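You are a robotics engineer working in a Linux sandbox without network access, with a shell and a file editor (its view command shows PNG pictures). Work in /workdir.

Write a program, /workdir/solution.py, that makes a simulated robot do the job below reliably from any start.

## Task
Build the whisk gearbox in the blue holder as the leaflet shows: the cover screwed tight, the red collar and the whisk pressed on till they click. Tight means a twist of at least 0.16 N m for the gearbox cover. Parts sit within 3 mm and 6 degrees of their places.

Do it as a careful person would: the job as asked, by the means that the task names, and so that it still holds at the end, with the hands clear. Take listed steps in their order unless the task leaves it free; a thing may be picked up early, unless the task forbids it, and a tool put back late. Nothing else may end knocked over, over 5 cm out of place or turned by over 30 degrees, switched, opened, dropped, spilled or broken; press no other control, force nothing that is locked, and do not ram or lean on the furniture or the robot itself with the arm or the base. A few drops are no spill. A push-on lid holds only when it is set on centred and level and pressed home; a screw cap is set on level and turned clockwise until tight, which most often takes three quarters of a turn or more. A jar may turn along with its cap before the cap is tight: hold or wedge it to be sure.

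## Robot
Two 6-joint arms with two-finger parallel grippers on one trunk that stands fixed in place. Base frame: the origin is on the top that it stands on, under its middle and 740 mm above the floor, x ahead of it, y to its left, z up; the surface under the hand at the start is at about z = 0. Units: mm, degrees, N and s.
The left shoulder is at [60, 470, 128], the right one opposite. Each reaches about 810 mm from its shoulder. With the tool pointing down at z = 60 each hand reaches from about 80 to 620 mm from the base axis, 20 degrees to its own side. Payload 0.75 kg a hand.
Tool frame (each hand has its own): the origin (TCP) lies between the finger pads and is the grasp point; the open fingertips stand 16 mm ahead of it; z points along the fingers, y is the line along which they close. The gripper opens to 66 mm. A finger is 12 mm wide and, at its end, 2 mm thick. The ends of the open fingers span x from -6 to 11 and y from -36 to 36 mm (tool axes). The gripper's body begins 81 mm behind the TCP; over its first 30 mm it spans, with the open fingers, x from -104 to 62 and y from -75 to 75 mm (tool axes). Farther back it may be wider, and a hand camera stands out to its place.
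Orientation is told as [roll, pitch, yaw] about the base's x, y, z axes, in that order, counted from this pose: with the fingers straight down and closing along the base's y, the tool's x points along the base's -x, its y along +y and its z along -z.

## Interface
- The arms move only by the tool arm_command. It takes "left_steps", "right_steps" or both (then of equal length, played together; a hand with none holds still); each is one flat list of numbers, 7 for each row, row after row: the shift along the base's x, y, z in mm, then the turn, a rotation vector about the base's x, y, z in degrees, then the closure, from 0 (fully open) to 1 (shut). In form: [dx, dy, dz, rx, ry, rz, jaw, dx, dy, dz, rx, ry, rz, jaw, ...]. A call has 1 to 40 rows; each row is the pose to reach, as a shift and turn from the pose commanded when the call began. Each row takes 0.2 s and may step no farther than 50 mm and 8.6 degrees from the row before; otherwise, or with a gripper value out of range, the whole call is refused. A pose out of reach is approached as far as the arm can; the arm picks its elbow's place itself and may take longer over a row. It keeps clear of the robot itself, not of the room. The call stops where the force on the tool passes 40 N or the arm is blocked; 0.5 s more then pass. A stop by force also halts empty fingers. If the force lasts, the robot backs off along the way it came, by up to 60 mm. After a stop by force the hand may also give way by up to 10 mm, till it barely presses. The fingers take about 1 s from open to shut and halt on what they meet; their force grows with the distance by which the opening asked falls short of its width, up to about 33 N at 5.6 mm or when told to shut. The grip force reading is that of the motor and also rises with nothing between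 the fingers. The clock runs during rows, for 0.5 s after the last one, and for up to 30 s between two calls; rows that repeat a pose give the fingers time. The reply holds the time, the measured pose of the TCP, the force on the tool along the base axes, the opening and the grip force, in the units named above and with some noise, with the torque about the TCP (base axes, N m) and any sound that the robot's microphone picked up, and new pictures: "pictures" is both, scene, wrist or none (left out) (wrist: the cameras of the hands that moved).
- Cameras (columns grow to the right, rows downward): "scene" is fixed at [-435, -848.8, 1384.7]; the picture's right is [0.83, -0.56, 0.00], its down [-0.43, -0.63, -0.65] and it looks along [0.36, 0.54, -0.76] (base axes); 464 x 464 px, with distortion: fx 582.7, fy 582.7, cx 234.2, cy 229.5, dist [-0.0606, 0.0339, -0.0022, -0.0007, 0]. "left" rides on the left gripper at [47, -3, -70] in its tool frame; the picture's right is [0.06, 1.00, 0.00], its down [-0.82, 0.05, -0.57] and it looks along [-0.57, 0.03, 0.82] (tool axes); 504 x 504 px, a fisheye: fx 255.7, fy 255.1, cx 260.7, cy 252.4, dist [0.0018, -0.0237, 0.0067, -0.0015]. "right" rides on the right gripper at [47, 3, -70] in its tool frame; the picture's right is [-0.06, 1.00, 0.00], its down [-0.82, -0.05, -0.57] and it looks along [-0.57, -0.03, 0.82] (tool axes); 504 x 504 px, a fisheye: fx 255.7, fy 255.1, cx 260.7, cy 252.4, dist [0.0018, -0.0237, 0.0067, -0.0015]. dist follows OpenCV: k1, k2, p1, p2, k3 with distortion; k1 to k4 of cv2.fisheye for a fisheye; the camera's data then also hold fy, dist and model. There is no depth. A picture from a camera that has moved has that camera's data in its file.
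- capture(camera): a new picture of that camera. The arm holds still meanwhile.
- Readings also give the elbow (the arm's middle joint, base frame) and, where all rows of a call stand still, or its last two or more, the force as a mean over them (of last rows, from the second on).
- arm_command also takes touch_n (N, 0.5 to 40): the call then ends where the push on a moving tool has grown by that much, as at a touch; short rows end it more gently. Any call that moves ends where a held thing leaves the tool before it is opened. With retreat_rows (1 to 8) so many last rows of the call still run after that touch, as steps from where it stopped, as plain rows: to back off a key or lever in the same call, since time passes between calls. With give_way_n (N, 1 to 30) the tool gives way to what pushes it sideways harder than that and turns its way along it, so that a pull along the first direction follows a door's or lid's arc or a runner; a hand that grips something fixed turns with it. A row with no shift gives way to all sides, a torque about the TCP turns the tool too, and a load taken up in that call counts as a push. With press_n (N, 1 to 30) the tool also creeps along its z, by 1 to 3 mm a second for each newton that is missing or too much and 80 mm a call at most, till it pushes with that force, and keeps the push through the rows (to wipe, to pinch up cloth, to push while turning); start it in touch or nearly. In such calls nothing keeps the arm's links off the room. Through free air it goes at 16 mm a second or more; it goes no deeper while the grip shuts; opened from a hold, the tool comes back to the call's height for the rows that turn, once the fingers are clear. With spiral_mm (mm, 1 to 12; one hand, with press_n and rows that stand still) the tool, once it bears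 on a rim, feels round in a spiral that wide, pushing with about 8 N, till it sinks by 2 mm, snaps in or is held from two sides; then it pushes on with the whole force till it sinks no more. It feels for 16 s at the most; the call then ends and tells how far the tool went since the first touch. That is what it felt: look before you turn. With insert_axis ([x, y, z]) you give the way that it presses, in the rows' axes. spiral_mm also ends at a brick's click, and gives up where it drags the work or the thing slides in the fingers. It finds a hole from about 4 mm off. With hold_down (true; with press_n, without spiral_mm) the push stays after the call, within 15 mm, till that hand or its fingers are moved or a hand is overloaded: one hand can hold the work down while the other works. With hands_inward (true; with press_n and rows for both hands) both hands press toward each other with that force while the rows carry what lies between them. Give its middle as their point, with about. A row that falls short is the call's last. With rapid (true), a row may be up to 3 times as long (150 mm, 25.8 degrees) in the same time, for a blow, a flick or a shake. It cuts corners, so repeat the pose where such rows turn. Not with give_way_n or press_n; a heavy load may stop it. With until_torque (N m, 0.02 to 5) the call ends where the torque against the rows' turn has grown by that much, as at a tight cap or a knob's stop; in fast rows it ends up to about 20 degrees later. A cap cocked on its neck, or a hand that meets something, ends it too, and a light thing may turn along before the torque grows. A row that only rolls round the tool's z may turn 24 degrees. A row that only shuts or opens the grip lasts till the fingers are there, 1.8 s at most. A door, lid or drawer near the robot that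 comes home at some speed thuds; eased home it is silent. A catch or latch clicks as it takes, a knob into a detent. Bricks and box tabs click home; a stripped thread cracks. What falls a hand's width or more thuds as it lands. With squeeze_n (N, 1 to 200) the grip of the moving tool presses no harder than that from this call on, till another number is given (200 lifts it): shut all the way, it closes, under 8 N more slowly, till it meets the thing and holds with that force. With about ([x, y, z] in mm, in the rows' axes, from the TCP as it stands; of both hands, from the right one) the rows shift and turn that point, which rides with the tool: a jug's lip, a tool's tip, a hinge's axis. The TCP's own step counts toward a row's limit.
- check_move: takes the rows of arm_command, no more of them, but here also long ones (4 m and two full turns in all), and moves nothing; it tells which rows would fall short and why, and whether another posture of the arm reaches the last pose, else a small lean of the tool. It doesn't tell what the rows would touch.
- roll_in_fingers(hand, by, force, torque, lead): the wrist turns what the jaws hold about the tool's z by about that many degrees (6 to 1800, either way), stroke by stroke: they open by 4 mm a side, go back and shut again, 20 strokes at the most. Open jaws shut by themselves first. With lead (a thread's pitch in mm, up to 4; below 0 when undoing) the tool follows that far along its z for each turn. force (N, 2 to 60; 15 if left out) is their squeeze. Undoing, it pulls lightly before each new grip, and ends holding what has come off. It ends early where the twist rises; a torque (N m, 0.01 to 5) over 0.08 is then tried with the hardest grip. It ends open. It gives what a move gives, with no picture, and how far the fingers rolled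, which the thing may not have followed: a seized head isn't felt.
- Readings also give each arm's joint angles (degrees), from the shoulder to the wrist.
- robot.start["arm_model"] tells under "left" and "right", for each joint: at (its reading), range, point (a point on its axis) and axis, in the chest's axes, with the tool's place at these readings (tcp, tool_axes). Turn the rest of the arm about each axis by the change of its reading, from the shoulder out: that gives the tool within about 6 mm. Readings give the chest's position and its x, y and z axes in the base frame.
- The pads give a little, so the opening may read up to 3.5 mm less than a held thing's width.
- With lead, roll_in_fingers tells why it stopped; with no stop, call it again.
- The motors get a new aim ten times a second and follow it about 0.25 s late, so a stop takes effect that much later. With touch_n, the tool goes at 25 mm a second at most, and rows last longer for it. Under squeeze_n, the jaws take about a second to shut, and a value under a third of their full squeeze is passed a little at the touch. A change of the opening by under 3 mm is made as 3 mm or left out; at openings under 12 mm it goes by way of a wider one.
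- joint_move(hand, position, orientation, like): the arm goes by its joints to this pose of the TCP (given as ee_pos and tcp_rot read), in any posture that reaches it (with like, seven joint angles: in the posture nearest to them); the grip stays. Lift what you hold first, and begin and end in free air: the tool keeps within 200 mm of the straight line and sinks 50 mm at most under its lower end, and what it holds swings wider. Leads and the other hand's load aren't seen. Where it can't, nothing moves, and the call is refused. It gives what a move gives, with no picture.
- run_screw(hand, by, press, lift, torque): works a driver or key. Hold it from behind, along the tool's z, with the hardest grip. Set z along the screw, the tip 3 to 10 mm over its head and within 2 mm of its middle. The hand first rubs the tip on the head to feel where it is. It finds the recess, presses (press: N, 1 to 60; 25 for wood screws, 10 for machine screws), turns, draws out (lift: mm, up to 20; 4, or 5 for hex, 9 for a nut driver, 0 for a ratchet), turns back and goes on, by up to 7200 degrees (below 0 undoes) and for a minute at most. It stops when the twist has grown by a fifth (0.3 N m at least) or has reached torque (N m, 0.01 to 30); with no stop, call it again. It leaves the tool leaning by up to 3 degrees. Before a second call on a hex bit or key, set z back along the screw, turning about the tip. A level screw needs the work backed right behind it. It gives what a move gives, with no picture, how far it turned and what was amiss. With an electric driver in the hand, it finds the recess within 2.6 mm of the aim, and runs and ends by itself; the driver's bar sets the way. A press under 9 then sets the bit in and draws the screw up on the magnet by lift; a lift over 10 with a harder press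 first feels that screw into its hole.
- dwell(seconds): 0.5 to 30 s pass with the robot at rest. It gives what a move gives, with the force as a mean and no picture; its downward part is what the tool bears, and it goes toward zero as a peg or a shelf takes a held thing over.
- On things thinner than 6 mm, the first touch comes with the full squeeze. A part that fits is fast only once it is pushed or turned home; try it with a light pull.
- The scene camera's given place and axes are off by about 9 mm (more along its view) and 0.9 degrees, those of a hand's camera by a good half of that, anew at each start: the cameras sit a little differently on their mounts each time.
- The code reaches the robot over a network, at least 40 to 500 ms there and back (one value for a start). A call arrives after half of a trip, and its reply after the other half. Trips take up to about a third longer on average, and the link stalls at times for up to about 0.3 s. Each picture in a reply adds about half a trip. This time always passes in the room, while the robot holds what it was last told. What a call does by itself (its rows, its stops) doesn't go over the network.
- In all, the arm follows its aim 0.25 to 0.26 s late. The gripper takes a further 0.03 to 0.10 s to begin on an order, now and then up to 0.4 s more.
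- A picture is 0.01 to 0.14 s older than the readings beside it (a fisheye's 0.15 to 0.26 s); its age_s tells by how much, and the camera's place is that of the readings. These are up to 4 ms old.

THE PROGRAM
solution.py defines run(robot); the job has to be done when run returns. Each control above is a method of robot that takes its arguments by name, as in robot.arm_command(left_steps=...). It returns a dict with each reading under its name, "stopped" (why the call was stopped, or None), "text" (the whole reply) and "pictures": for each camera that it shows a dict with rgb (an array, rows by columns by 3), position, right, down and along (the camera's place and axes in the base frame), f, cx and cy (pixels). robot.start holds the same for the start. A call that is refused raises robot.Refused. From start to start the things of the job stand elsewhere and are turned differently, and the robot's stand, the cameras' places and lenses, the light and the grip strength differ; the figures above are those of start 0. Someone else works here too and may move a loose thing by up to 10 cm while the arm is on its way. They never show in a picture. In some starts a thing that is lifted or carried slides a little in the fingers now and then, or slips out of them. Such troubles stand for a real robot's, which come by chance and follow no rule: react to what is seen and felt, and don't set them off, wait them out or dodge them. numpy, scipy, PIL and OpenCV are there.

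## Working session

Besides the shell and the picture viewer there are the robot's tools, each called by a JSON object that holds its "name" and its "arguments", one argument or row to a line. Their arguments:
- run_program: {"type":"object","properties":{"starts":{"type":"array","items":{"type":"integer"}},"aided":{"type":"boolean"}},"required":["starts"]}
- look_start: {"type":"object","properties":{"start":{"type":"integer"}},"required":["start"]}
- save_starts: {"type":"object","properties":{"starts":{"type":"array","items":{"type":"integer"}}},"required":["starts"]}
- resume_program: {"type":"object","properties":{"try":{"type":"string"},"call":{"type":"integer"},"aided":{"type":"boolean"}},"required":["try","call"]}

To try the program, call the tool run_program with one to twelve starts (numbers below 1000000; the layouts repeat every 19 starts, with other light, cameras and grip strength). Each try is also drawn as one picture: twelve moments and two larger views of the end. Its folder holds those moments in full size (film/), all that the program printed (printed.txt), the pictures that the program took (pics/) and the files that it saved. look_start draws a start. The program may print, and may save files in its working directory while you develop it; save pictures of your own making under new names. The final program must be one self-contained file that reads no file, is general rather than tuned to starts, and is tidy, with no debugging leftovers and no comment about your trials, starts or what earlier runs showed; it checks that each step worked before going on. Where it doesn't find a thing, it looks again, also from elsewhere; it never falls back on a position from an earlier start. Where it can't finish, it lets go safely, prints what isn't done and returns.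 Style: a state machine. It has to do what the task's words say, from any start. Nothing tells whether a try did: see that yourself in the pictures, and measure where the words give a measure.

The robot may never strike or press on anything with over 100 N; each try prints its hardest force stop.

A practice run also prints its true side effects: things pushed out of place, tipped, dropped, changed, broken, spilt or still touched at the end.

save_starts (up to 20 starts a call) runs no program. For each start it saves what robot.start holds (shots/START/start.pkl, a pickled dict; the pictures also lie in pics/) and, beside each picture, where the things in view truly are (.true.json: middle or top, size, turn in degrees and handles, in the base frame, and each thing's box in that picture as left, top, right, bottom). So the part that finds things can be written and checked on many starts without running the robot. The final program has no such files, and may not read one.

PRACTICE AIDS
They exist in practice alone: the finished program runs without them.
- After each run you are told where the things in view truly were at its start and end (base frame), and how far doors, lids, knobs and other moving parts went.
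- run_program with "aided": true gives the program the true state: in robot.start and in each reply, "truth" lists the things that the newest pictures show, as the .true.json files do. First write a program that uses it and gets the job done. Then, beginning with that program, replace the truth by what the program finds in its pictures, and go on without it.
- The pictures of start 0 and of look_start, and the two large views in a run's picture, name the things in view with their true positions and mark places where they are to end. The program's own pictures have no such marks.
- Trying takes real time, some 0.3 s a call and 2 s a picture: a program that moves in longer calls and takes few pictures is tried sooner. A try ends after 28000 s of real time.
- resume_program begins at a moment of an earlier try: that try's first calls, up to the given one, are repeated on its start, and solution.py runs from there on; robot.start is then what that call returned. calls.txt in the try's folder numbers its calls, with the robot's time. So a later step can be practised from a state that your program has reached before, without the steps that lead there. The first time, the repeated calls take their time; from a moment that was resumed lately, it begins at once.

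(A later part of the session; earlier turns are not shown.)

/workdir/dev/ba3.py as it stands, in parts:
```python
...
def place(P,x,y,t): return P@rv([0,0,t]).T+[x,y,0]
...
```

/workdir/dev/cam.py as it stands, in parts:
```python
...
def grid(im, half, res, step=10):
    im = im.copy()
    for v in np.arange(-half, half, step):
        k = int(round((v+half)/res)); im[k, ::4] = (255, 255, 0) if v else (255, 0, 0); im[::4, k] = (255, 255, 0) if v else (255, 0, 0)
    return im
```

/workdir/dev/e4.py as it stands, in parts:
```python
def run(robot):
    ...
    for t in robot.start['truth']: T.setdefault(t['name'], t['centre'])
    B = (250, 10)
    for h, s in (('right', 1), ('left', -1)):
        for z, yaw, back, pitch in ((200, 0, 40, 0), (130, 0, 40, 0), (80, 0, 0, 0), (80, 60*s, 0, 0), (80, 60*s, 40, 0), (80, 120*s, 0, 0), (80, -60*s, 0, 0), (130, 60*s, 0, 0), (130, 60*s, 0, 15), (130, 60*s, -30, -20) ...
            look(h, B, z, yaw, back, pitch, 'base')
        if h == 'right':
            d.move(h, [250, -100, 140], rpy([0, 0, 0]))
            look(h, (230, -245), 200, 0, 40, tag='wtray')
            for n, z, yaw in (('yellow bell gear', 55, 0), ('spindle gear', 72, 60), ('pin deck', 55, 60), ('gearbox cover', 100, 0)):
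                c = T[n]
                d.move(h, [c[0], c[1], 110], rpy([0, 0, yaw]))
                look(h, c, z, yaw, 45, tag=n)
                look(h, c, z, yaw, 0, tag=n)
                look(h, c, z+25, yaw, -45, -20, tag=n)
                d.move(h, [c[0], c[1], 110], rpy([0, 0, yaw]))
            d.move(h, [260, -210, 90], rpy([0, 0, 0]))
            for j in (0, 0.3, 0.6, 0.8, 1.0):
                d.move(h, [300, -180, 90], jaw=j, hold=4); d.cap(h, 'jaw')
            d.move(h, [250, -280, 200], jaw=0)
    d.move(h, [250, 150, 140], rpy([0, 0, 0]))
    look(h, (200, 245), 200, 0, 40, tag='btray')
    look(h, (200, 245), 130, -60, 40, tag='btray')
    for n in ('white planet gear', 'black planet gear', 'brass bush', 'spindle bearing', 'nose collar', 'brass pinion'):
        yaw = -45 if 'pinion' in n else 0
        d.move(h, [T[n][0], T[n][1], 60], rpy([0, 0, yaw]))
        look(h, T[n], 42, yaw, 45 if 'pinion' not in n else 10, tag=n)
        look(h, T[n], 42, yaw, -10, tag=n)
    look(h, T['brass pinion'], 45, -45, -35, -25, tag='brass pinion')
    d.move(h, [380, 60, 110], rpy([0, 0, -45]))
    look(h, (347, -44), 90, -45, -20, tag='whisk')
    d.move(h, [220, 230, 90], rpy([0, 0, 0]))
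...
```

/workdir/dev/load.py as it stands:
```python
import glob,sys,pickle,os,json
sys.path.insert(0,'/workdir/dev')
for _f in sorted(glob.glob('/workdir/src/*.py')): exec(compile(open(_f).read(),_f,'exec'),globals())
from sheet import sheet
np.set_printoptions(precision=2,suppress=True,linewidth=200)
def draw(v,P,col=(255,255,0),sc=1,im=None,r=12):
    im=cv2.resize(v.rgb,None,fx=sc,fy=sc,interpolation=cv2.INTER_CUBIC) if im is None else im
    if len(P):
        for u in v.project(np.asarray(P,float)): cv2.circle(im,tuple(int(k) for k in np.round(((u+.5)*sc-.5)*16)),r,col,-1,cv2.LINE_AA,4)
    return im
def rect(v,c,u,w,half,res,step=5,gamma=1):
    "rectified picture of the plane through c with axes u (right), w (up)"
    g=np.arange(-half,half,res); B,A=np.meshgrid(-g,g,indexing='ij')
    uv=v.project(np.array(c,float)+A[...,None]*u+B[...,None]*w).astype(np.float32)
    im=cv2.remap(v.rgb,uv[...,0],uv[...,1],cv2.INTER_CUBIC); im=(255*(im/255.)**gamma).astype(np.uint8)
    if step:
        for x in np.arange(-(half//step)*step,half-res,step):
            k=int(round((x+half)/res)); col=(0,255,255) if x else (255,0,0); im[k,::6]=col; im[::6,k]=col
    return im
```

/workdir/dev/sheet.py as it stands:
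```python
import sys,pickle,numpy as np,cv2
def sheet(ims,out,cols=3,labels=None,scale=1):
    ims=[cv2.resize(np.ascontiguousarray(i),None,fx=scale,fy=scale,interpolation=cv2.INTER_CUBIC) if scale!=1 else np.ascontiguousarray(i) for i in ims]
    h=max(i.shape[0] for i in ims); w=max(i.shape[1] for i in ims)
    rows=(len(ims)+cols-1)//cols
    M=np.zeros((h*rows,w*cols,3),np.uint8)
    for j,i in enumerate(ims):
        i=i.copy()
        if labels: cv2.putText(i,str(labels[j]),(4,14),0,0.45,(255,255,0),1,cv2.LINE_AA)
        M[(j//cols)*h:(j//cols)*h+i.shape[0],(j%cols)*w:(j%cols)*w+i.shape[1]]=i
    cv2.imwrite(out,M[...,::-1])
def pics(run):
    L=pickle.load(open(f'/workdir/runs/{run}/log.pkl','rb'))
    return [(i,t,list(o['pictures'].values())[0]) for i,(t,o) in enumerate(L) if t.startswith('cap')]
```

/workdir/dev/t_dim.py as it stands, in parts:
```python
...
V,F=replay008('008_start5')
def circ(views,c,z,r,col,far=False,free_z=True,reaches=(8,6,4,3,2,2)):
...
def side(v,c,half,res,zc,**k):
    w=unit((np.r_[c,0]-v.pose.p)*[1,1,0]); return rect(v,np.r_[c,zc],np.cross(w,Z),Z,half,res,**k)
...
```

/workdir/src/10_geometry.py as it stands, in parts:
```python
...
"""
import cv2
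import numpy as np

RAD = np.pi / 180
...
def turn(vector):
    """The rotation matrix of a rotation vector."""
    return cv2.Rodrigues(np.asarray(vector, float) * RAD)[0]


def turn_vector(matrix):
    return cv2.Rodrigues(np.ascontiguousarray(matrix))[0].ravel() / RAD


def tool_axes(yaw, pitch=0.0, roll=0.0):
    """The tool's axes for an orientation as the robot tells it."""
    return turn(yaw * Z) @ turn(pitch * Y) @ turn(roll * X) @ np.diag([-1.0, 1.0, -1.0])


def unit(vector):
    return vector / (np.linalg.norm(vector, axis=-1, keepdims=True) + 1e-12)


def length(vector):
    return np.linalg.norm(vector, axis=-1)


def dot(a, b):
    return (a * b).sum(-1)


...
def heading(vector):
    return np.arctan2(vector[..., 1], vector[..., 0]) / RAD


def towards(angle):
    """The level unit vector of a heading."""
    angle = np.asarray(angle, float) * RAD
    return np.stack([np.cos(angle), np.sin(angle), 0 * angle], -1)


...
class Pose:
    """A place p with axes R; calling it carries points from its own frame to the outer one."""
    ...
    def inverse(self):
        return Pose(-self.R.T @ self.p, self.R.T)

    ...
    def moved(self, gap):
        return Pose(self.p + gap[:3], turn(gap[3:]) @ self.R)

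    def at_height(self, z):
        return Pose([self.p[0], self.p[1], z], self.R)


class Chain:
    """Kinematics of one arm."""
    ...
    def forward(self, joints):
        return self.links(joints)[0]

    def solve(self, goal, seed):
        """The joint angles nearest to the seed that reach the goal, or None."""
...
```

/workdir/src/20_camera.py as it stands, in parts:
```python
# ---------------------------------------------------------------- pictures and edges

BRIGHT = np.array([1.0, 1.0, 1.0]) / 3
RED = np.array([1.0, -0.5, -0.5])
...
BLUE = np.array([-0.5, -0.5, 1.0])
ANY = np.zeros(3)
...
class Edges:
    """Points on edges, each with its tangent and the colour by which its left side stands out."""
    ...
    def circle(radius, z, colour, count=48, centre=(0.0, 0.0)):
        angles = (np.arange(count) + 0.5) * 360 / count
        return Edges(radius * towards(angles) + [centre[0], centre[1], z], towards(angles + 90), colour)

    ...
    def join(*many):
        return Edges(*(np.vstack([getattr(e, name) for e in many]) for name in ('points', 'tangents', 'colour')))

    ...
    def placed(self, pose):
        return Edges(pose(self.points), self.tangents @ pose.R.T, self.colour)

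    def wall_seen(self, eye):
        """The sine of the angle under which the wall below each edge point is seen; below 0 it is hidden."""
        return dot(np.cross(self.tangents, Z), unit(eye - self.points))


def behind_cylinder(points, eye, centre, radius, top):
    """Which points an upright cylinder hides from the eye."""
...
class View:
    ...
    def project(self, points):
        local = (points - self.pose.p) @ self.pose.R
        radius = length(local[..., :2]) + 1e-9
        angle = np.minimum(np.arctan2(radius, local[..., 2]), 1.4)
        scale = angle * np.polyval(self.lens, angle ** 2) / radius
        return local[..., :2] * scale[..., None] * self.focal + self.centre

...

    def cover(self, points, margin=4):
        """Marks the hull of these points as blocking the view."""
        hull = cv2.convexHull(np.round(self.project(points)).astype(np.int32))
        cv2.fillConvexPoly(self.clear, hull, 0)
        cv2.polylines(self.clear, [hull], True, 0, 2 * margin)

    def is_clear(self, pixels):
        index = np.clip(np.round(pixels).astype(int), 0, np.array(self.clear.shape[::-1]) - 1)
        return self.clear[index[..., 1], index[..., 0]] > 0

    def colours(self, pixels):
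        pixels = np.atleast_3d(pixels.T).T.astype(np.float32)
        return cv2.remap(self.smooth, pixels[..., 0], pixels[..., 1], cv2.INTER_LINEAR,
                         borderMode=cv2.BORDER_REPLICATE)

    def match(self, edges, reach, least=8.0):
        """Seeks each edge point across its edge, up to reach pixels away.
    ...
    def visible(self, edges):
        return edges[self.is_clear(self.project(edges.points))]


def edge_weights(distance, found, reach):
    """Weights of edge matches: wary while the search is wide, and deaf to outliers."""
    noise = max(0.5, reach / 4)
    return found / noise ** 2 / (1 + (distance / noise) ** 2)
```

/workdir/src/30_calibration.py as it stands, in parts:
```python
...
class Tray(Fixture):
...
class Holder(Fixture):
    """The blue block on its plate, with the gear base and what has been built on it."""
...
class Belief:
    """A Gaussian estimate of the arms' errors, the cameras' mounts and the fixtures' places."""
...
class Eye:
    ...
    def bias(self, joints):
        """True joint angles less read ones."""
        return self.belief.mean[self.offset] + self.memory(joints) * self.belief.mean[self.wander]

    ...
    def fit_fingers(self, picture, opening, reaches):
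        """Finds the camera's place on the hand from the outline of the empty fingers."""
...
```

View /workdir/v/a.png

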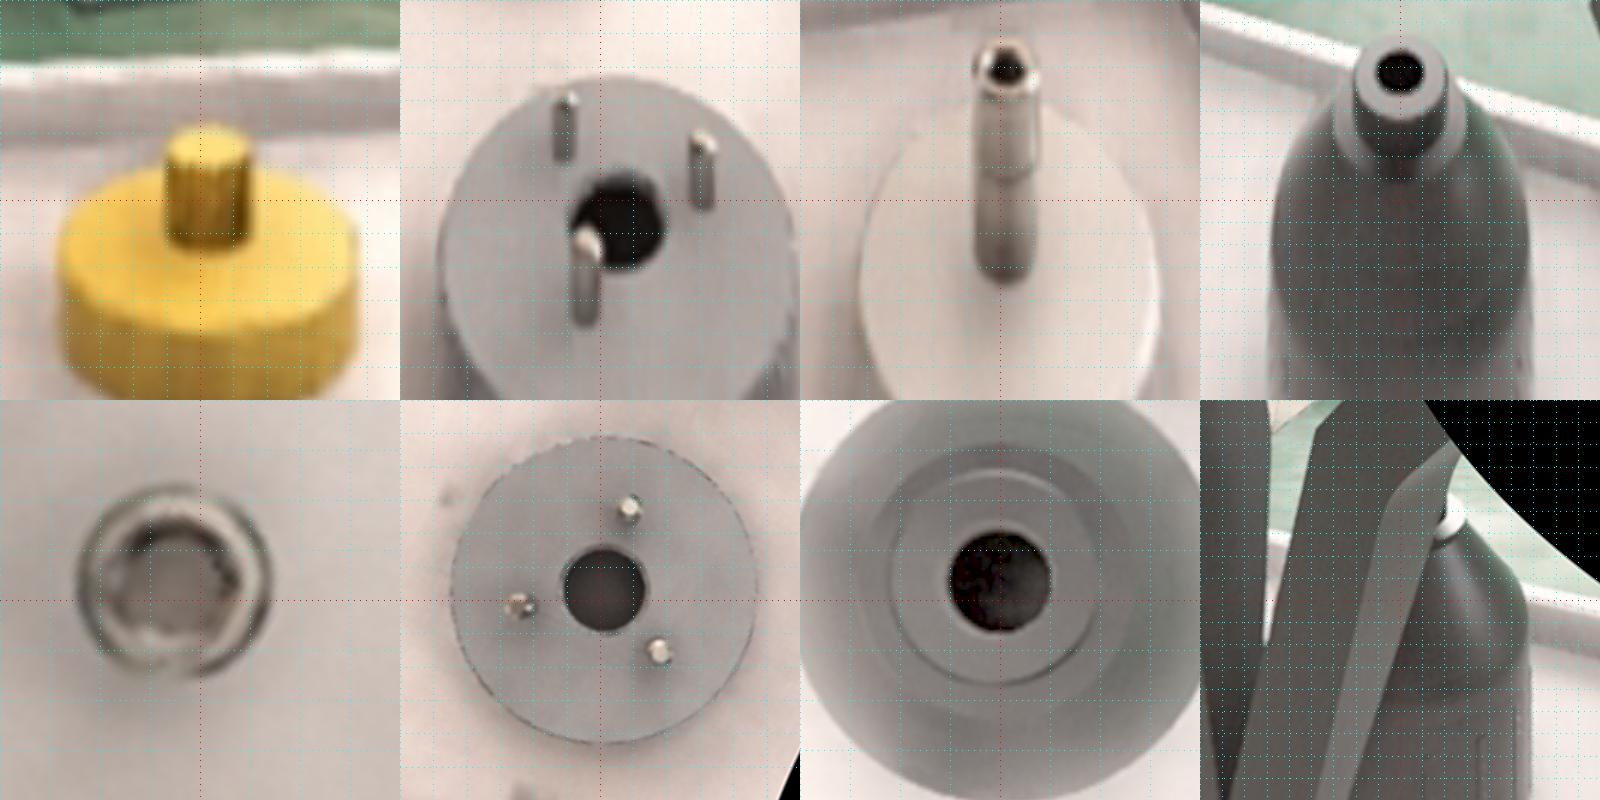

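```bash
cd /workdir/dev; cat > t_dim2.py <<'EOF'
from t_dim import *
def one(i,c,z,r,col,**k):
    x,m=circ([V[j] for j in i],c,z,r,col,free_z=False,**k); return np.round(x,2),round(m,2)
print('white',one([60],(121,224),13,6,BRIGHT+RED),one([60],(121,224),13,2,-BRIGHT,reaches=(5,3,2)))
print('black',one([62],(160,307),13,6,-BRIGHT))
print('bush',one([65],(220,325),13,7.5,-BLUE),one([65],(220,325),13,5,BLUE))
print('collar',one([71],(260,201),14.5,14.5,RED),one([71],(260,201),14.5,5.5,-RED))
print('pinion',one([74],(463,98),18,5.5,RED),circ([V[74],V[75],V[76]],(463,98),18,5.5,RED))
ims=[rect(V[i],c,-Y,X,h,h/175,step=2.5) for i,c,h in ((60,(121,224,13),10),(62,(160,307,13),10),(65,(220,325,13),10),(68,(239,263,12),15),(71,(260,201,14.5),17.5),(74,(463,98,18),10))]
ims.append(side(V[76],(463,98),15,15/175,10,step=2.5,gamma=.6)); ims.append(side(V[6],(253,10),10,10/175,36,step=2.5,gamma=.5))
sheet(ims,'../v/a.png',4)
a=towards(-60+5); 
sheet([rect(V[i],(382,-64,22),towards(-29),towards(61),45,.15)[150:450] for i in (91,93)]+[rect(V[i],(330,-34,26),towards(-29),towards(61),45,.15)[100:500] for i in (78,92)],'../v/b.png',2)
EOF
python t_dim2.py | tail -7
```

```text
white (array([123.18, 223.95,  13.  ,   7.54]), np.float64(0.33)) (array([123.14, 223.87,  13.  ,   1.99]), np.float64(0.05))
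black (array([160.84, 306.77,  13.  ,   5.07]), np.float64(0.23))
bush (array([218.94, 325.88,  13.  ,   7.95]), np.float64(0.08)) (array([219.02, 325.85,  13.  ,   5.3 ]), np.float64(0.12))
collar (array([260.41, 201.58,  14.5 ,  14.88]), np.float64(0.08)) (array([260.42, 201.55,  14.5 ,   5.89]), np.float64(0.07))
pinion (array([465.38, 101.16,  18.  ,   6.2 ]), np.float64(0.29)) (array([464.56, 101.75,  19.55,   6.14]), np.float64(0.40900183758832787))
```

View /workdir/v/a.png

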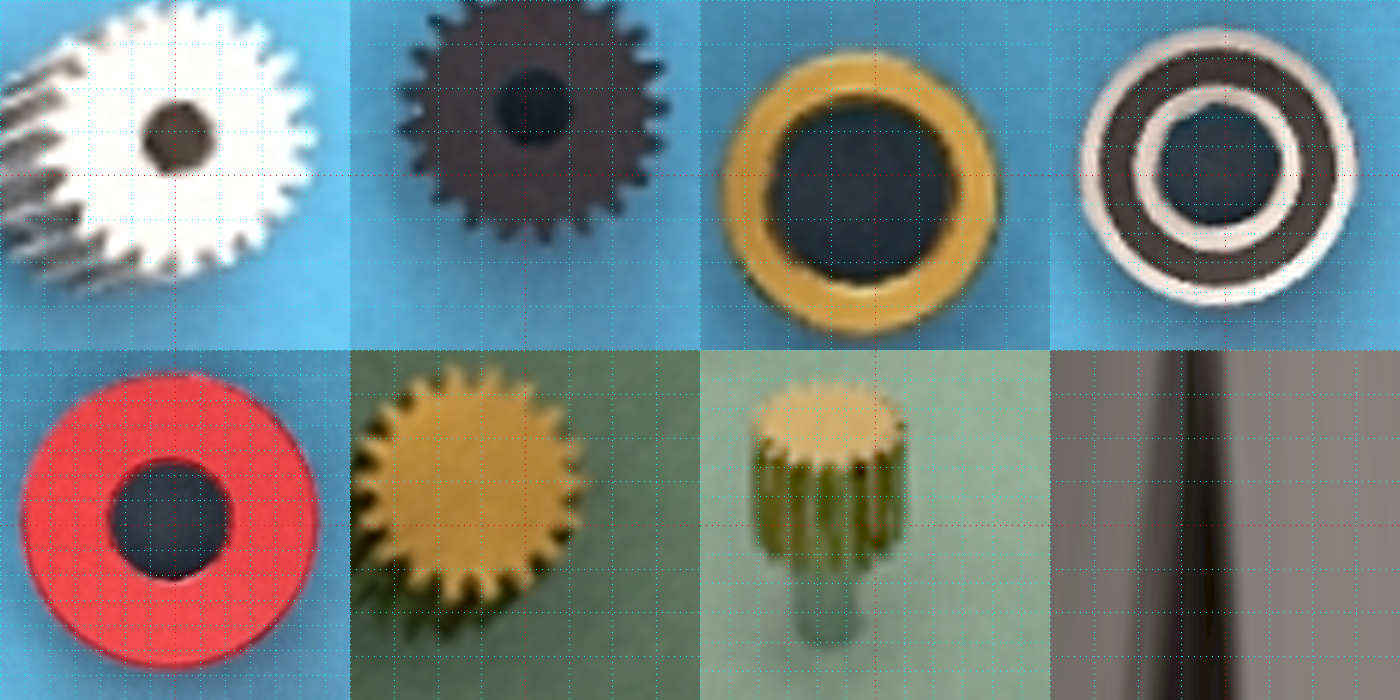

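View /workdir/v/b.png

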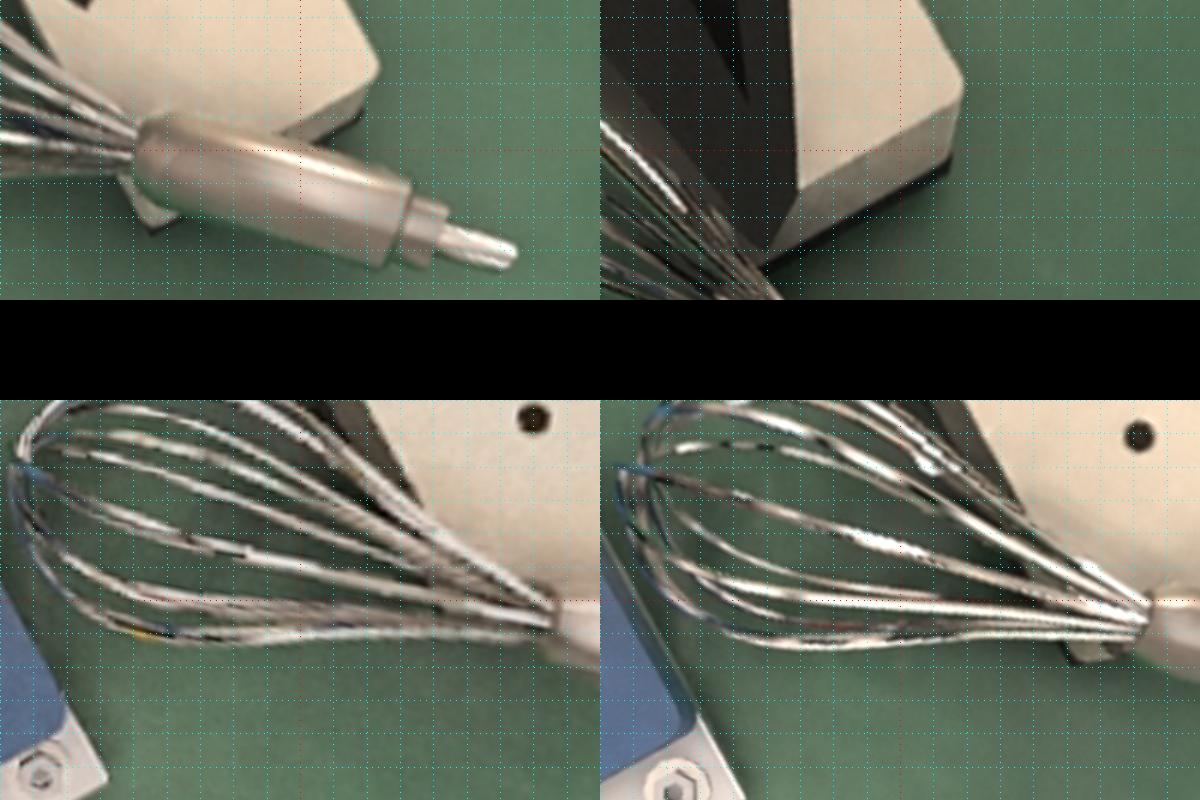

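```bash
cd /workdir
cat > src/40_arm.py <<'EOF'
# ---------------------------------------------------------------- arms

class Trouble(Exception):
    """A step did not work out; it may be tried again."""


class Arm:
    """Moves one hand to true poses, allowing for the arm's errors and its joints' friction."""

    FULL_OPENING, MOST_ROWS = 66.0, 40
    PLAY = np.array([0.17, 0.8, 0.65, 0.3, 0.3, 0.2])

    def __init__(self, robot, side, belief, fixtures):
        self.robot, self.side, self.fixtures = robot, side, fixtures
        self.chain = Chain(robot.start, side)
        self.lead = np.zeros(6)
        self.asked_opening = self.FULL_OPENING
        self.load = None
        self.read(robot.start)
        self.eye = Eye(belief, self.chain, robot.start['pictures'][side], self.chain.forward(self.joints))

    def read(self, reply):
        self.reply = reply
        told = Pose(self.reading('ee_pos'), tool_axes(*self.reading('tcp_rot')[::-1]))
        rounded = self.reading('joint angles')[Chain.JOINTS]
        exact = self.chain.solve(told, rounded)
        self.joints = exact if exact is not None and np.abs(exact - rounded).max() < 0.5 else rounded
        self.opening = float(self.reading('opening'))

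    def reading(self, name):
        return np.array(self.reply[f'{self.side}_{name}'], float)

    @property
    def true_joints(self):
        return self.joints + self.eye.bias(self.joints)

    @property
    def tool(self):
        return self.chain.forward(self.true_joints)

    def line(self, goal, pace, start=None):
        """Poses along the straight way to the goal, at most pace mm apart."""
        start = start or self.tool
        gap = start.gap(goal)
        count = int(np.ceil(max(length(gap[:3]) / pace, length(gap[3:]) / 5, 1)))
        return [start.moved(gap * k / count) for k in range(1, count + 1)]

    def rows(self, poses):
        """The rows that take the tool through these poses, and the joints' aims in each."""
        joints, lead, true = self.joints, self.lead, self.true_joints
        origin, rows, aims = self.chain.forward(joints + lead), [], []
        for pose in poses:
            true = self.chain.solve(pose, true)
            if true is None:
                raise Trouble('a place is out of reach')
            following = true - self.eye.bias(true - self.eye.bias(joints))
            lead = np.clip(lead + 30 * (following - joints), -self.PLAY, self.PLAY)
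            joints = following
            aims.append(joints + lead)
            rows.append([*origin.gap(self.chain.forward(aims[-1])), 1 - self.asked_opening / self.FULL_OPENING])
        return np.array(rows), aims

    def steps(self, rows):
        return {f'{self.side}_steps': [float(value) for value in np.ravel(rows)]}

    def follow(self, poses, look=False, rest=1, **options):
        """Plays the poses, one a row; tells why it stopped, if it did."""
        while len(poses) + rest > self.MOST_ROWS:
            stopped = self.follow(poses[:30], rest=0, **options)
            if stopped:
                return stopped
            poses = poses[30:]
        rows, aims = self.rows(poses + poses[-1:] * (rest + look))
        self.read(self.robot.arm_command(**self.steps(rows), pictures='wrist' if look else 'none', **options))
        for aim in aims[-1:]:
            self.lead = np.clip(aim - self.joints, -self.PLAY, self.PLAY)
        return self.reply['stopped']

    def move(self, goal, pace=30.0, **options):
        return self.follow(self.line(goal, pace), **options)

    def set_opening(self, opening, **options):
        """Works the fingers while the hand stands still."""
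        self.asked_opening = opening
        rows = [[0, 0, 0, 0, 0, 0, 1 - opening / self.FULL_OPENING]] * 3
        self.read(self.robot.arm_command(**self.steps(rows), pictures='none', **options))

    def look(self, reaches=(10, 6, 4, 3, 2, 2)):
        """The hand camera's view from where the arm stands."""
        pictures = self.reply.get('pictures') or self.robot.capture(camera=self.side)['pictures']
        self.reply = dict(self.reply, pictures=None)
        known = [fixture for fixture in self.fixtures if fixture.known]
        return self.eye.see(pictures[self.side], self.joints, self.opening, known, reaches, self.load)
EOF
cat > src/50_parts.py <<'EOF'
# ---------------------------------------------------------------- parts

class Shape:
    """A round part with its foot at z = 0.

    drums: (radius, top) of its stacked cylinders; rings: circles that show all round; rims: circles that
    show only where the wall below them is hidden; rough: circles too ragged to measure by.
    """

    def __init__(self, drums, rings=(), rims=(), rough=(), walls=(), blur=0.6):
        self.drums, self.walls, self.blur = drums, walls, blur
        self.rings, self.rims, self.rough = ([Edges.circle(*circle) for circle in group] for group in (rings, rims, rough))
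        self.radius, self.height = max(radius for radius, _ in drums), drums[-1][1]

    def edges(self, pose, eye, rough=False):
        eye = pose.inverse()(eye)
        edges = self.rings + [rim[rim.wall_seen(eye) < 0.03] for rim in self.rims] + (self.rough if rough else [])
        for radius, low, high, colour in self.walls:
            spread = np.arccos(min(1.0, radius / length(eye[:2]))) / RAD
            for side in (1, -1):
                ends = radius * towards(heading(eye) + side * spread) + np.outer([low, high][::side], Z)
                edges.append(Edges.line(*ends, colour, 12, 1))
        edges = Edges.join(*edges)
        for radius, top in self.drums:
            beside = length(edges.points[:, :2]) > radius + 0.5
            edges = edges[~(beside & behind_cylinder(edges.points, eye, np.zeros(3), radius + 1, top))]
        return edges.placed(pose)

    def hull(self, pose):
        feet = [0.0] + [top for _, top in self.drums]
        return pose(np.vstack([Edges.circle(radius + 1, z, ANY, 16).points
                               for (radius, top), foot in zip(self.drums, feet) for z in (foot, top)]))

    def search(self, view, pose, offsets):
        """How well the part shows at each of these offsets from the pose, from -1 to 1."""
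        edges = self.edges(pose, view.pose.p, rough=True)
        along = unit(view.project(edges.points + 0.05 * edges.tangents) - view.project(edges.points))
        across = 1.5 * along[:, ::-1] * [-1, 1]
        pixels = view.project(edges.points + offsets[:, None])
        change = view.colours(pixels - across) - view.colours(pixels + across)
        strength = np.where(edges.colour.any(1), dot(change, edges.colour), length(change) / 1.7)
        clear = view.is_clear(pixels)
        return (np.tanh(strength / 25) * clear).sum(1) / np.maximum(clear.sum(1), len(edges) / 2)

    def locate(self, view, pose, spans, slack):
        """Finds the part within spans of the pose along the pose's x and y, and measures its place.

        slack: how far it may lie from that plane. Gives its pose and the share of its edges that fit.
        """
        grids = np.meshgrid(*(np.arange(-span, span + 0.1, 0.5) for span in spans))
        offsets = np.stack([grid.ravel() for grid in grids], 1) @ pose.R.T[:2]
        start = pose = pose + offsets[self.search(view, pose, offsets).argmax()]
        stiffness = pose.R @ np.diag([0.1, 0.1, slack ** -2]) @ pose.R.T
        view = view.blurred(self.blur)
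        for reach in (4, 3, 2, 2):
            edges = view.visible(self.edges(pose, view.pose.p))
            if len(edges) < 10:
                return pose, 0.0
            distance, slope, found = view.match(edges, reach, 4)
            weight = edge_weights(distance, found, reach)
            pose = pose + np.linalg.solve(stiffness + slope.T @ (slope * weight[:, None]),
                                          slope.T @ (weight * distance) - stiffness @ (pose.p - start.p))
        return pose, float((found & (np.abs(distance) < 0.8)).mean())


class Part:
    """What is known beforehand of one kind of part.

    width, grip: where the fingertips take it, as its width there and the height above its foot;
    meet, seat: the height of its foot where it first meets the build and where it is home.
    """

    def __init__(self, name, shape, width, grip, meet, seat):
        self.name, self.shape, self.width, self.grip, self.meet, self.seat = name, shape, width, grip, meet, seat


PINION = Part('brass pinion', Shape([(2.5, 9), (6.3, 18)], rings=[(5.7, 18, RED + BRIGHT)], blur=1.8), 12, 11.5, 36, 27)
WHITE_PLANET = Part('white planet gear', Shape([(7.6, 9)], rings=[(2.05, 9, -BRIGHT, 24)],
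                                               rough=[(6.9, 9, BRIGHT + RED)]), 13, 2.5, 46, 36)
BELL = Part('yellow bell gear', Shape([(22.5, 12), (6.3, 26)], rims=[(22.5, 12, -BLUE, 72)]), 45, 5.5, 46, 37)
DECK = Part('pin deck', Shape([(25.6, 15.5), (15, 26)], rings=[(6.8, 15.5, -BRIGHT, 36)], rims=[(25.6, 15.5, ANY, 72)]),
            51, 7, 49, 36)
BLACK_PLANET = Part('black planet gear', Shape([(7.6, 9)], rings=[(2.05, 9, -BRIGHT, 24)],
                                               rough=[(6.9, 9, -BRIGHT)]), 13, 2.5, 62, 52)
SPINDLE = Part('spindle gear', Shape([(22.5, 12), (4.9, 40)], rings=[(3.0, 40, -BRIGHT, 24)],
                                     rims=[(22.5, 12, ANY, 72)]), 45, 4.5, 62, 53)
BUSH = Part('brass bush', Shape([(7.7, 9)], rings=[(7.7, 9, BRIGHT - BLUE), (5.2, 9, BLUE - BRIGHT, 32)]), 15, 2.5, 93, 65)
BEARING = Part('spindle bearing', Shape([(11.7, 8)], rings=[(10.2, 8, -BRIGHT), (7.2, 8, BRIGHT, 36), (5.3, 8, -BRIGHT, 32)]),
               23, 2.5, 93, 74)
COVER = Part('gearbox cover', Shape([(28.5, 42), (15, 56), (10.5, 68)], rings=[(5.2, 68, -BRIGHT, 36)],
                                    rough=[(10.5, 68, BRIGHT, 24)]), 57, 20, 65, 26.5)
COLLAR = Part('nose collar', Shape([(14.6, 10.5)], rings=[(5.8, 10.5, -RED, 36)], rims=[(14.6, 10.5, RED)]), 29, 2.5, 94.5, 86)
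EOF
python - <<'EOF'
import re
p='/workdir/src/20_camera.py'; s=open(p).read()
s=s.replace("""    def cover(self, points, margin=4):""","""    def blurred(self, blur):
        other = copy.copy(self)
        other.smooth = cv2.GaussianBlur(self.rgb.astype(np.float32), (0, 0), blur)
        return other

    def cover(self, points, margin=4):""")
s=s.replace("        pixels = np.atleast_3d(pixels.T).T.astype(np.float32)\n","        pixels = pixels.astype(np.float32)\n")
open(p,'w').write(s)
p='/workdir/src/10_geometry.py'; s=open(p).read()
s=s.replace("import cv2\n","import copy\n\nimport cv2\n",1); open(p,'w').write(s)
EOF
cat > dev/hook.py <<'EOF'

# ================= development hooks
import sys, os, pickle, glob, json, traceback
np.set_printoptions(precision=1, suppress=True, linewidth=200)
OUT = open('out.txt', 'w', buffering=1)
def note(*a): print(*a, file=OUT)
class Logged:
    def __init__(s, robot):
        s.r = robot; s.start = robot.start; s.Refused = robot.Refused; s.n = 0; s.f = open('log.pkl', 'wb'); s.truth = {}
        pickle.dump(('start', {}, robot.start), s.f)
    def __getattr__(s, name):
        fn = getattr(s.r, name)
        def call(**k):
            try: o = fn(**k)
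            except s.Refused as e:
                s.n += 1; pickle.dump((name, k, {'refused': str(e)}), s.f); note('REFUSED', name, e); raise
            s.n += 1; pickle.dump((name, k, o), s.f); s.f.flush()
            if o.get('truth'): s.truth = o['truth']
            return o
        return call
def start_number(): return int(os.path.basename(os.getcwd()).split('start')[1].split('_')[0])
def layout_truth():
    T = {}
    for f in sorted(glob.glob(f'/workdir/shots/{start_number() % 19}/pics/*.true.json')):
        for t in json.load(open(f))['things']:
            if all(length(np.array(t['centre']) - u['centre']) > 5 for u in T.get(t['name'], [])): T.setdefault(t['name'], []).append(t)
    return T
EOF
cat > dev/x1.py <<'EOF'
TIP = np.array([4.1, 0, 15.6])
def hand_at(tip, axes): return Pose(tip - axes @ TIP, axes)
def run(robot):
    robot = Logged(robot); T = layout_truth(); B = Belief()
    H = Holder(B); bt = Tray(B, (116, 110), BLUE); wt = Tray(B, (115, 110), RED + BRIGHT)
    A = {s: Arm(robot, s, B, [H, bt, wt]) for s in ('left', 'right')}
    H.put((250, 10), 0); bt.put((178, 244), -72); wt.put((217, -244), -109)
    wide = (30, 30, 20, 20, 12, 8, 5, 3, 2)
    def travel(a, goal, z, **k):
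        up = a.tool.at_height(max(z, a.tool.p[2])); over = goal.at_height(max(z, goal.p[2]))
        return a.follow(a.line(up, 25) + a.line(over, 30, up) + a.line(goal, 20, over), **k)
    def truth(name, near):
        c = [t for t in robot.truth if t['name'] == name]
        if not c: return None
        t = min(c, key=lambda t: length(np.array(t['centre'][:2]) - near[:2])); return t['centre'], t['tilt'], t['yaw']
    park = {'left': Pose([230, 300, 200], tool_axes(0)), 'right': Pose([230, -300, 200], tool_axes(0))}
    for s, a in A.items():
        a.eye.fit_fingers(robot.start['pictures'][s], a.opening, (25, 20, 15, 10, 6, 4, 3, 2, 2)); a.move(park[s])
    for s, sg in (('right', -1), ('left', 1)):
        a = A[s]
        a.move(Pose([290, 10, 200], tool_axes(0)), look=True); a.look(wide)
        a.move(Pose([270, 10, 110], tool_axes(-50 * sg)), look=True); a.look(wide)
        a.move(Pose([240, 245 * sg, 170], tool_axes(0)), look=True); note(a.look(wide).matched.values())
        a.move(park[s])
    def do(a, part, t, target, yaw0, yaw1, floor=4, over=4):
        note('=====', part.name, 'call', robot.n)
        pose = Pose([t['centre'][0], t['centre'][1], floor]); a.asked_opening = min(66, part.width + 22)
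        hold = lambda pose: hand_at(pose.p + part.grip * Z, tool_axes(yaw0))
        top = part.shape.height - part.grip + 8
        travel(a, hold(pose) + max(top, 22) * Z, 125, look=True); v = a.look()
        pose, q = part.shape.locate(v, pose, (9, 9), 0.1); note('found', pose.p, q, truth(part.name, pose.p))
        a.move(hold(pose) + 8 * Z, 6, look=True); v = a.look()
        pose, q = part.shape.locate(v, pose, (3, 3), 0.1); note('found', pose.p, q, 'err', (hold(pose) + 8 * Z).gap(a.tool))
        a.move(hold(pose), 4); note('grasp err', hold(pose).gap(a.tool), a.reading('force'))
        a.set_opening(0); a.load = part.shape.hull(a.tool.inverse() @ pose); v = a.look()
        pose, q = part.shape.locate(v, Pose(pose.p, turn(yaw0 * Z)), (3, 3), 0.1); inh = a.tool.inverse() @ pose
        note('gripped', a.opening, a.reading('finger_force'), 'in hand', inh.p, q, truth(part.name, pose.p))
        want = lambda z: Pose(H.pose(target) + z * Z, turn(yaw1 * Z)) @ inh.inverse()
        def measure(tag):
            nonlocal inh
            v = a.look(); p, q = part.shape.locate(v, a.tool @ inh, (2, 2), 0.3); inh = a.tool.inverse() @ p
            e = np.r_[p.p - H.pose(target), turn_vector(p.R @ turn(-yaw1 * Z))]
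            note(tag, robot.n, 'part', e, 'inh', inh.p, round(q, 2), 'F', a.reading('force'), 'op', a.opening, truth(part.name, p.p), list(v.matched.values())[0], a.reply['stopped']); return e
        travel(a, want(part.meet + 12), max(125, want(part.meet + 12).p[2] + 15), look=True); e = measure('over')
        for k, dz in enumerate((7, 4, 2.5, 2, 2)):
            a.move(want(part.meet + dz), 3, look=True); e = measure('hover')
            if length(e[:2]) < 0.6 and dz < 5: break
        a.move(want(part.meet - 4), 1.5, look=True); measure('in')
        a.move(want(part.seat - over), 2, look=True); e = measure('down')
        if part is COVER: return
        a.set_opening(min(66, part.width + (4 if part is PINION else 9))); a.load = None; note('released', a.opening, a.tool.p - H.pose(target), a.reply['text'][-120:].replace('\n', ' | '))
        goal = want(part.seat + 35); a.move(goal, 5, look=True); v = a.look()
        p, q = part.shape.locate(v, Pose(H.pose(target) + part.seat * Z), (3, 3), 5); note('RESULT', p.p - H.pose(target), round(q, 2), truth(part.name, p.p))
        H.built.append((length(np.array(target)) + part.shape.drums[0][0], part.seat + part.shape.drums[0][1])); H.built.append((part.shape.drums[-1][0], part.seat + part.shape.height))
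    L, R = A['left'], A['right']; O = np.zeros(3)
    try:
        do(L, PINION, T['brass pinion'][0], O, -45, -60, 0)
        for t, (ang, yaw) in zip(sorted(T['white planet gear'], key=lambda t: t['centre'][1])[:2] + [min(T['black planet gear'], key=lambda t: t['centre'][1])], ((0, 0), (120, -60), (240, -120))):
            do(L, WHITE_PLANET if 'white' in t['name'] else BLACK_PLANET, t, 12.6 * towards(ang), -30, yaw) if 'white' in t['name'] else None
        travel(L, park['left'], 150)
        do(R, BELL, T['yellow bell gear'][0], O, 30, 60)
        do(R, DECK, T['pin deck'][0], O, 41, 60 - 30)
        travel(R, park['right'], 150)
        for t, (ang, yaw) in zip(sorted(T['black planet gear'], key=lambda t: t['centre'][1]), ((0, 0), (120, -60), (240, -120))):
            do(L, BLACK_PLANET, t, 12.6 * towards(ang), -30, yaw)
        travel(L, park['left'], 150)
    except Exception: note(traceback.format_exc())
EOF
cat > dev/build.sh <<'EOF'
#!/bin/bash
# build.sh [extra dev files...] : src/*.py + hooks + extras -> solution.py
cd /workdir; python - "$@" <<'PY'
import sys,glob
parts=[open(f).read().strip('\n') for f in sorted(glob.glob('src/*.py'))]
if len(sys.argv)>1: parts+=[open('dev/'+f+'.py').read().strip('\n') for f in ['hook']+sys.argv[1:]]
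open('solution.py','w').write('\n\n\n'.join(parts)+'\n')
PY
python -m py_compile solution.py && wc -l solution.py
EOF
chmod +x dev/build.sh; python - <<'EOF'
p='/workdir/dev/x1.py'; s=open(p).read()
s=s.replace("do(R, DECK, T['pin deck'][0], O, 41, 60 - 30)","do(R, DECK, T['pin deck'][0], O, 41, 60)")
open(p,'w').write(s)
EOF
dev/build.sh x1
```

```text
751 solution.py
```

{"name": "run_program", "arguments": {
  "starts": [5,24],
  "aided": true
}}

```text
start 5: the program ran to its end; ended at 259 s after 129 calls; force stops 0; side effects: none; picture: runs/011_start5/film.png
truly, at the start (base frame, mm): brass pinion middle [461.0, 98.0, 9.0], turned 29.0 degrees; yellow bell gear middle [188.0, -182.0, 17.0], turned -109.0 degrees; pin deck middle [156.0, -276.0, 17.0], turned -109.0 degrees; spindle gear middle [278.0, -212.0, 24.0], turned -109.0 degrees; brass bush middle [217.0, 325.0, 9.0], turned -72.0 degrees; spindle bearing middle [237.0, 263.0, 8.0], turned -72.0 degrees; white planet gear middle [99.0, 286.0, 9.0], turned -72.0 degrees; black planet gear middle [158.0, 306.0, 9.0], turned -72.0 degrees; white planet gear middle [119.0, 224.0, 9.0], turned -72.0 degrees; black planet gear middle [178.0, 244.0, 9.0], turned -72.0 degrees; white planet gear middle [140.0, 163.0, 9.0], turned -72.0 degrees; black planet gear middle [199.0, 182.0, 9.0], turned -72.0 degrees; gearbox cover middle [246.0, -307.0, 38.0], turned -109.0 degrees; nose collar middle [258.0, 201.0, 9.0], turned -72.0 degrees; wire whisk middle [347.0, -44.0, 24.0], turned 61.0 degrees; gear base middle [250.0, 10.0, 26.0], turned -90.0 degrees
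truly, at the end (base frame, mm): yellow bell gear middle [250.0, 10.0, 49.0], turned -79.0 degrees; pin deck middle [249.0, 10.0, 49.0], turned -90.0 degrees; spindle gear middle [278.0, -212.0, 24.0], turned -109.0 degrees; brass bush middle [217.0, 325.0, 9.0], turned -72.0 degrees; spindle bearing middle [237.0, 263.0, 8.0], turned -72.0 degrees; white planet gear middle [99.0, 286.0, 9.0], turned -72.0 degrees; black planet gear middle [243.0, -1.0, 57.0], turned -164.0 degrees; black planet gear middle [243.0, 21.0, 57.0], turned -105.0 degrees; black planet gear middle [262.0, 10.0, 57.0], turned -48.0 degrees; gearbox cover middle [246.0, -307.0, 38.0], turned -109.0 degrees; nose collar middle [258.0, 201.0, 9.0], turned -72.0 degrees; wire whisk middle [347.0, -44.0, 24.0], turned 61.0 degrees; blue gear tray middle [178.0, 244.0, 8.0], turned -72.0 degrees; white gear tray middle [215.0, -244.0, 8.0], turned -109.0 degrees; gear base middle [250.0, 10.0, 26.0], turned -90.0 degrees; whisk block middle [375.0, 10.0, 9.0], turned -90.0 degrees

start 24: the program ran to its end; ended at 311 s after 131 calls; force stops 2, the hardest at 43 N; side effects: gb deck is still touched; picture: runs/011_start24/film.png
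truly, at the start (base frame, mm): brass pinion middle [461.0, 98.0, 9.0], turned 29.0 degrees; yellow bell gear middle [188.0, -182.0, 17.0], turned -109.0 degrees; pin deck middle [156.0, -276.0, 17.0], turned -109.0 degrees; spindle gear middle [278.0, -212.0, 24.0], turned -109.0 degrees; brass bush middle [217.0, 325.0, 9.0], turned -72.0 degrees; spindle bearing middle [237.0, 263.0, 8.0], turned -72.0 degrees; white planet gear middle [99.0, 286.0, 9.0], turned -72.0 degrees; black planet gear middle [158.0, 306.0, 9.0], turned -72.0 degrees; white planet gear middle [119.0, 225.0, 9.0], turned -72.0 degrees; black planet gear middle [178.0, 244.0, 9.0], turned -72.0 degrees; white planet gear middle [140.0, 163.0, 9.0], turned -72.0 degrees; black planet gear middle [199.0, 182.0, 9.0], turned -72.0 degrees; gearbox cover middle [246.0, -307.0, 38.0], turned -109.0 degrees; nose collar middle [257.0, 201.0, 9.0], turned -72.0 degrees; wire whisk middle [347.0, -44.0, 24.0], turned 61.0 degrees; gear base middle [250.0, 10.0, 26.0], turned -90.0 degrees
truly, at the end (base frame, mm): yellow bell gear middle [251.0, 16.0, 51.0], turned -46.0 degrees; pin deck middle [221.0, 308.0, 171.0], turned 151.0 degrees; spindle gear middle [278.0, -212.0, 24.0], turned -109.0 degrees; brass bush middle [218.0, 320.0, 9.0], turned -72.0 degrees; spindle bearing middle [239.0, 259.0, 8.0], turned -72.0 degrees; black planet gear middle [233.0, 305.0, 175.0], turned -116.0 degrees; black planet gear middle [150.0, -26.0, 5.0], turned 4.0 degrees; black planet gear middle [147.0, -42.0, 5.0], turned -178.0 degrees; gearbox cover middle [246.0, -307.0, 38.0], turned -109.0 degrees; nose collar middle [259.0, 197.0, 9.0], turned -72.0 degrees; wire whisk middle [347.0, -44.0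, 24.0], turned 61.0 degrees; blue gear tray middle [179.0, 239.0, 8.0], turned -72.0 degrees; white gear tray middle [215.0, -243.0, 8.0], turned -109.0 degrees; gear base middle [250.0, 10.0, 26.0], turned -91.0 degrees; whisk block middle [375.0, 10.0, 9.0], turned -90.0 degrees
```

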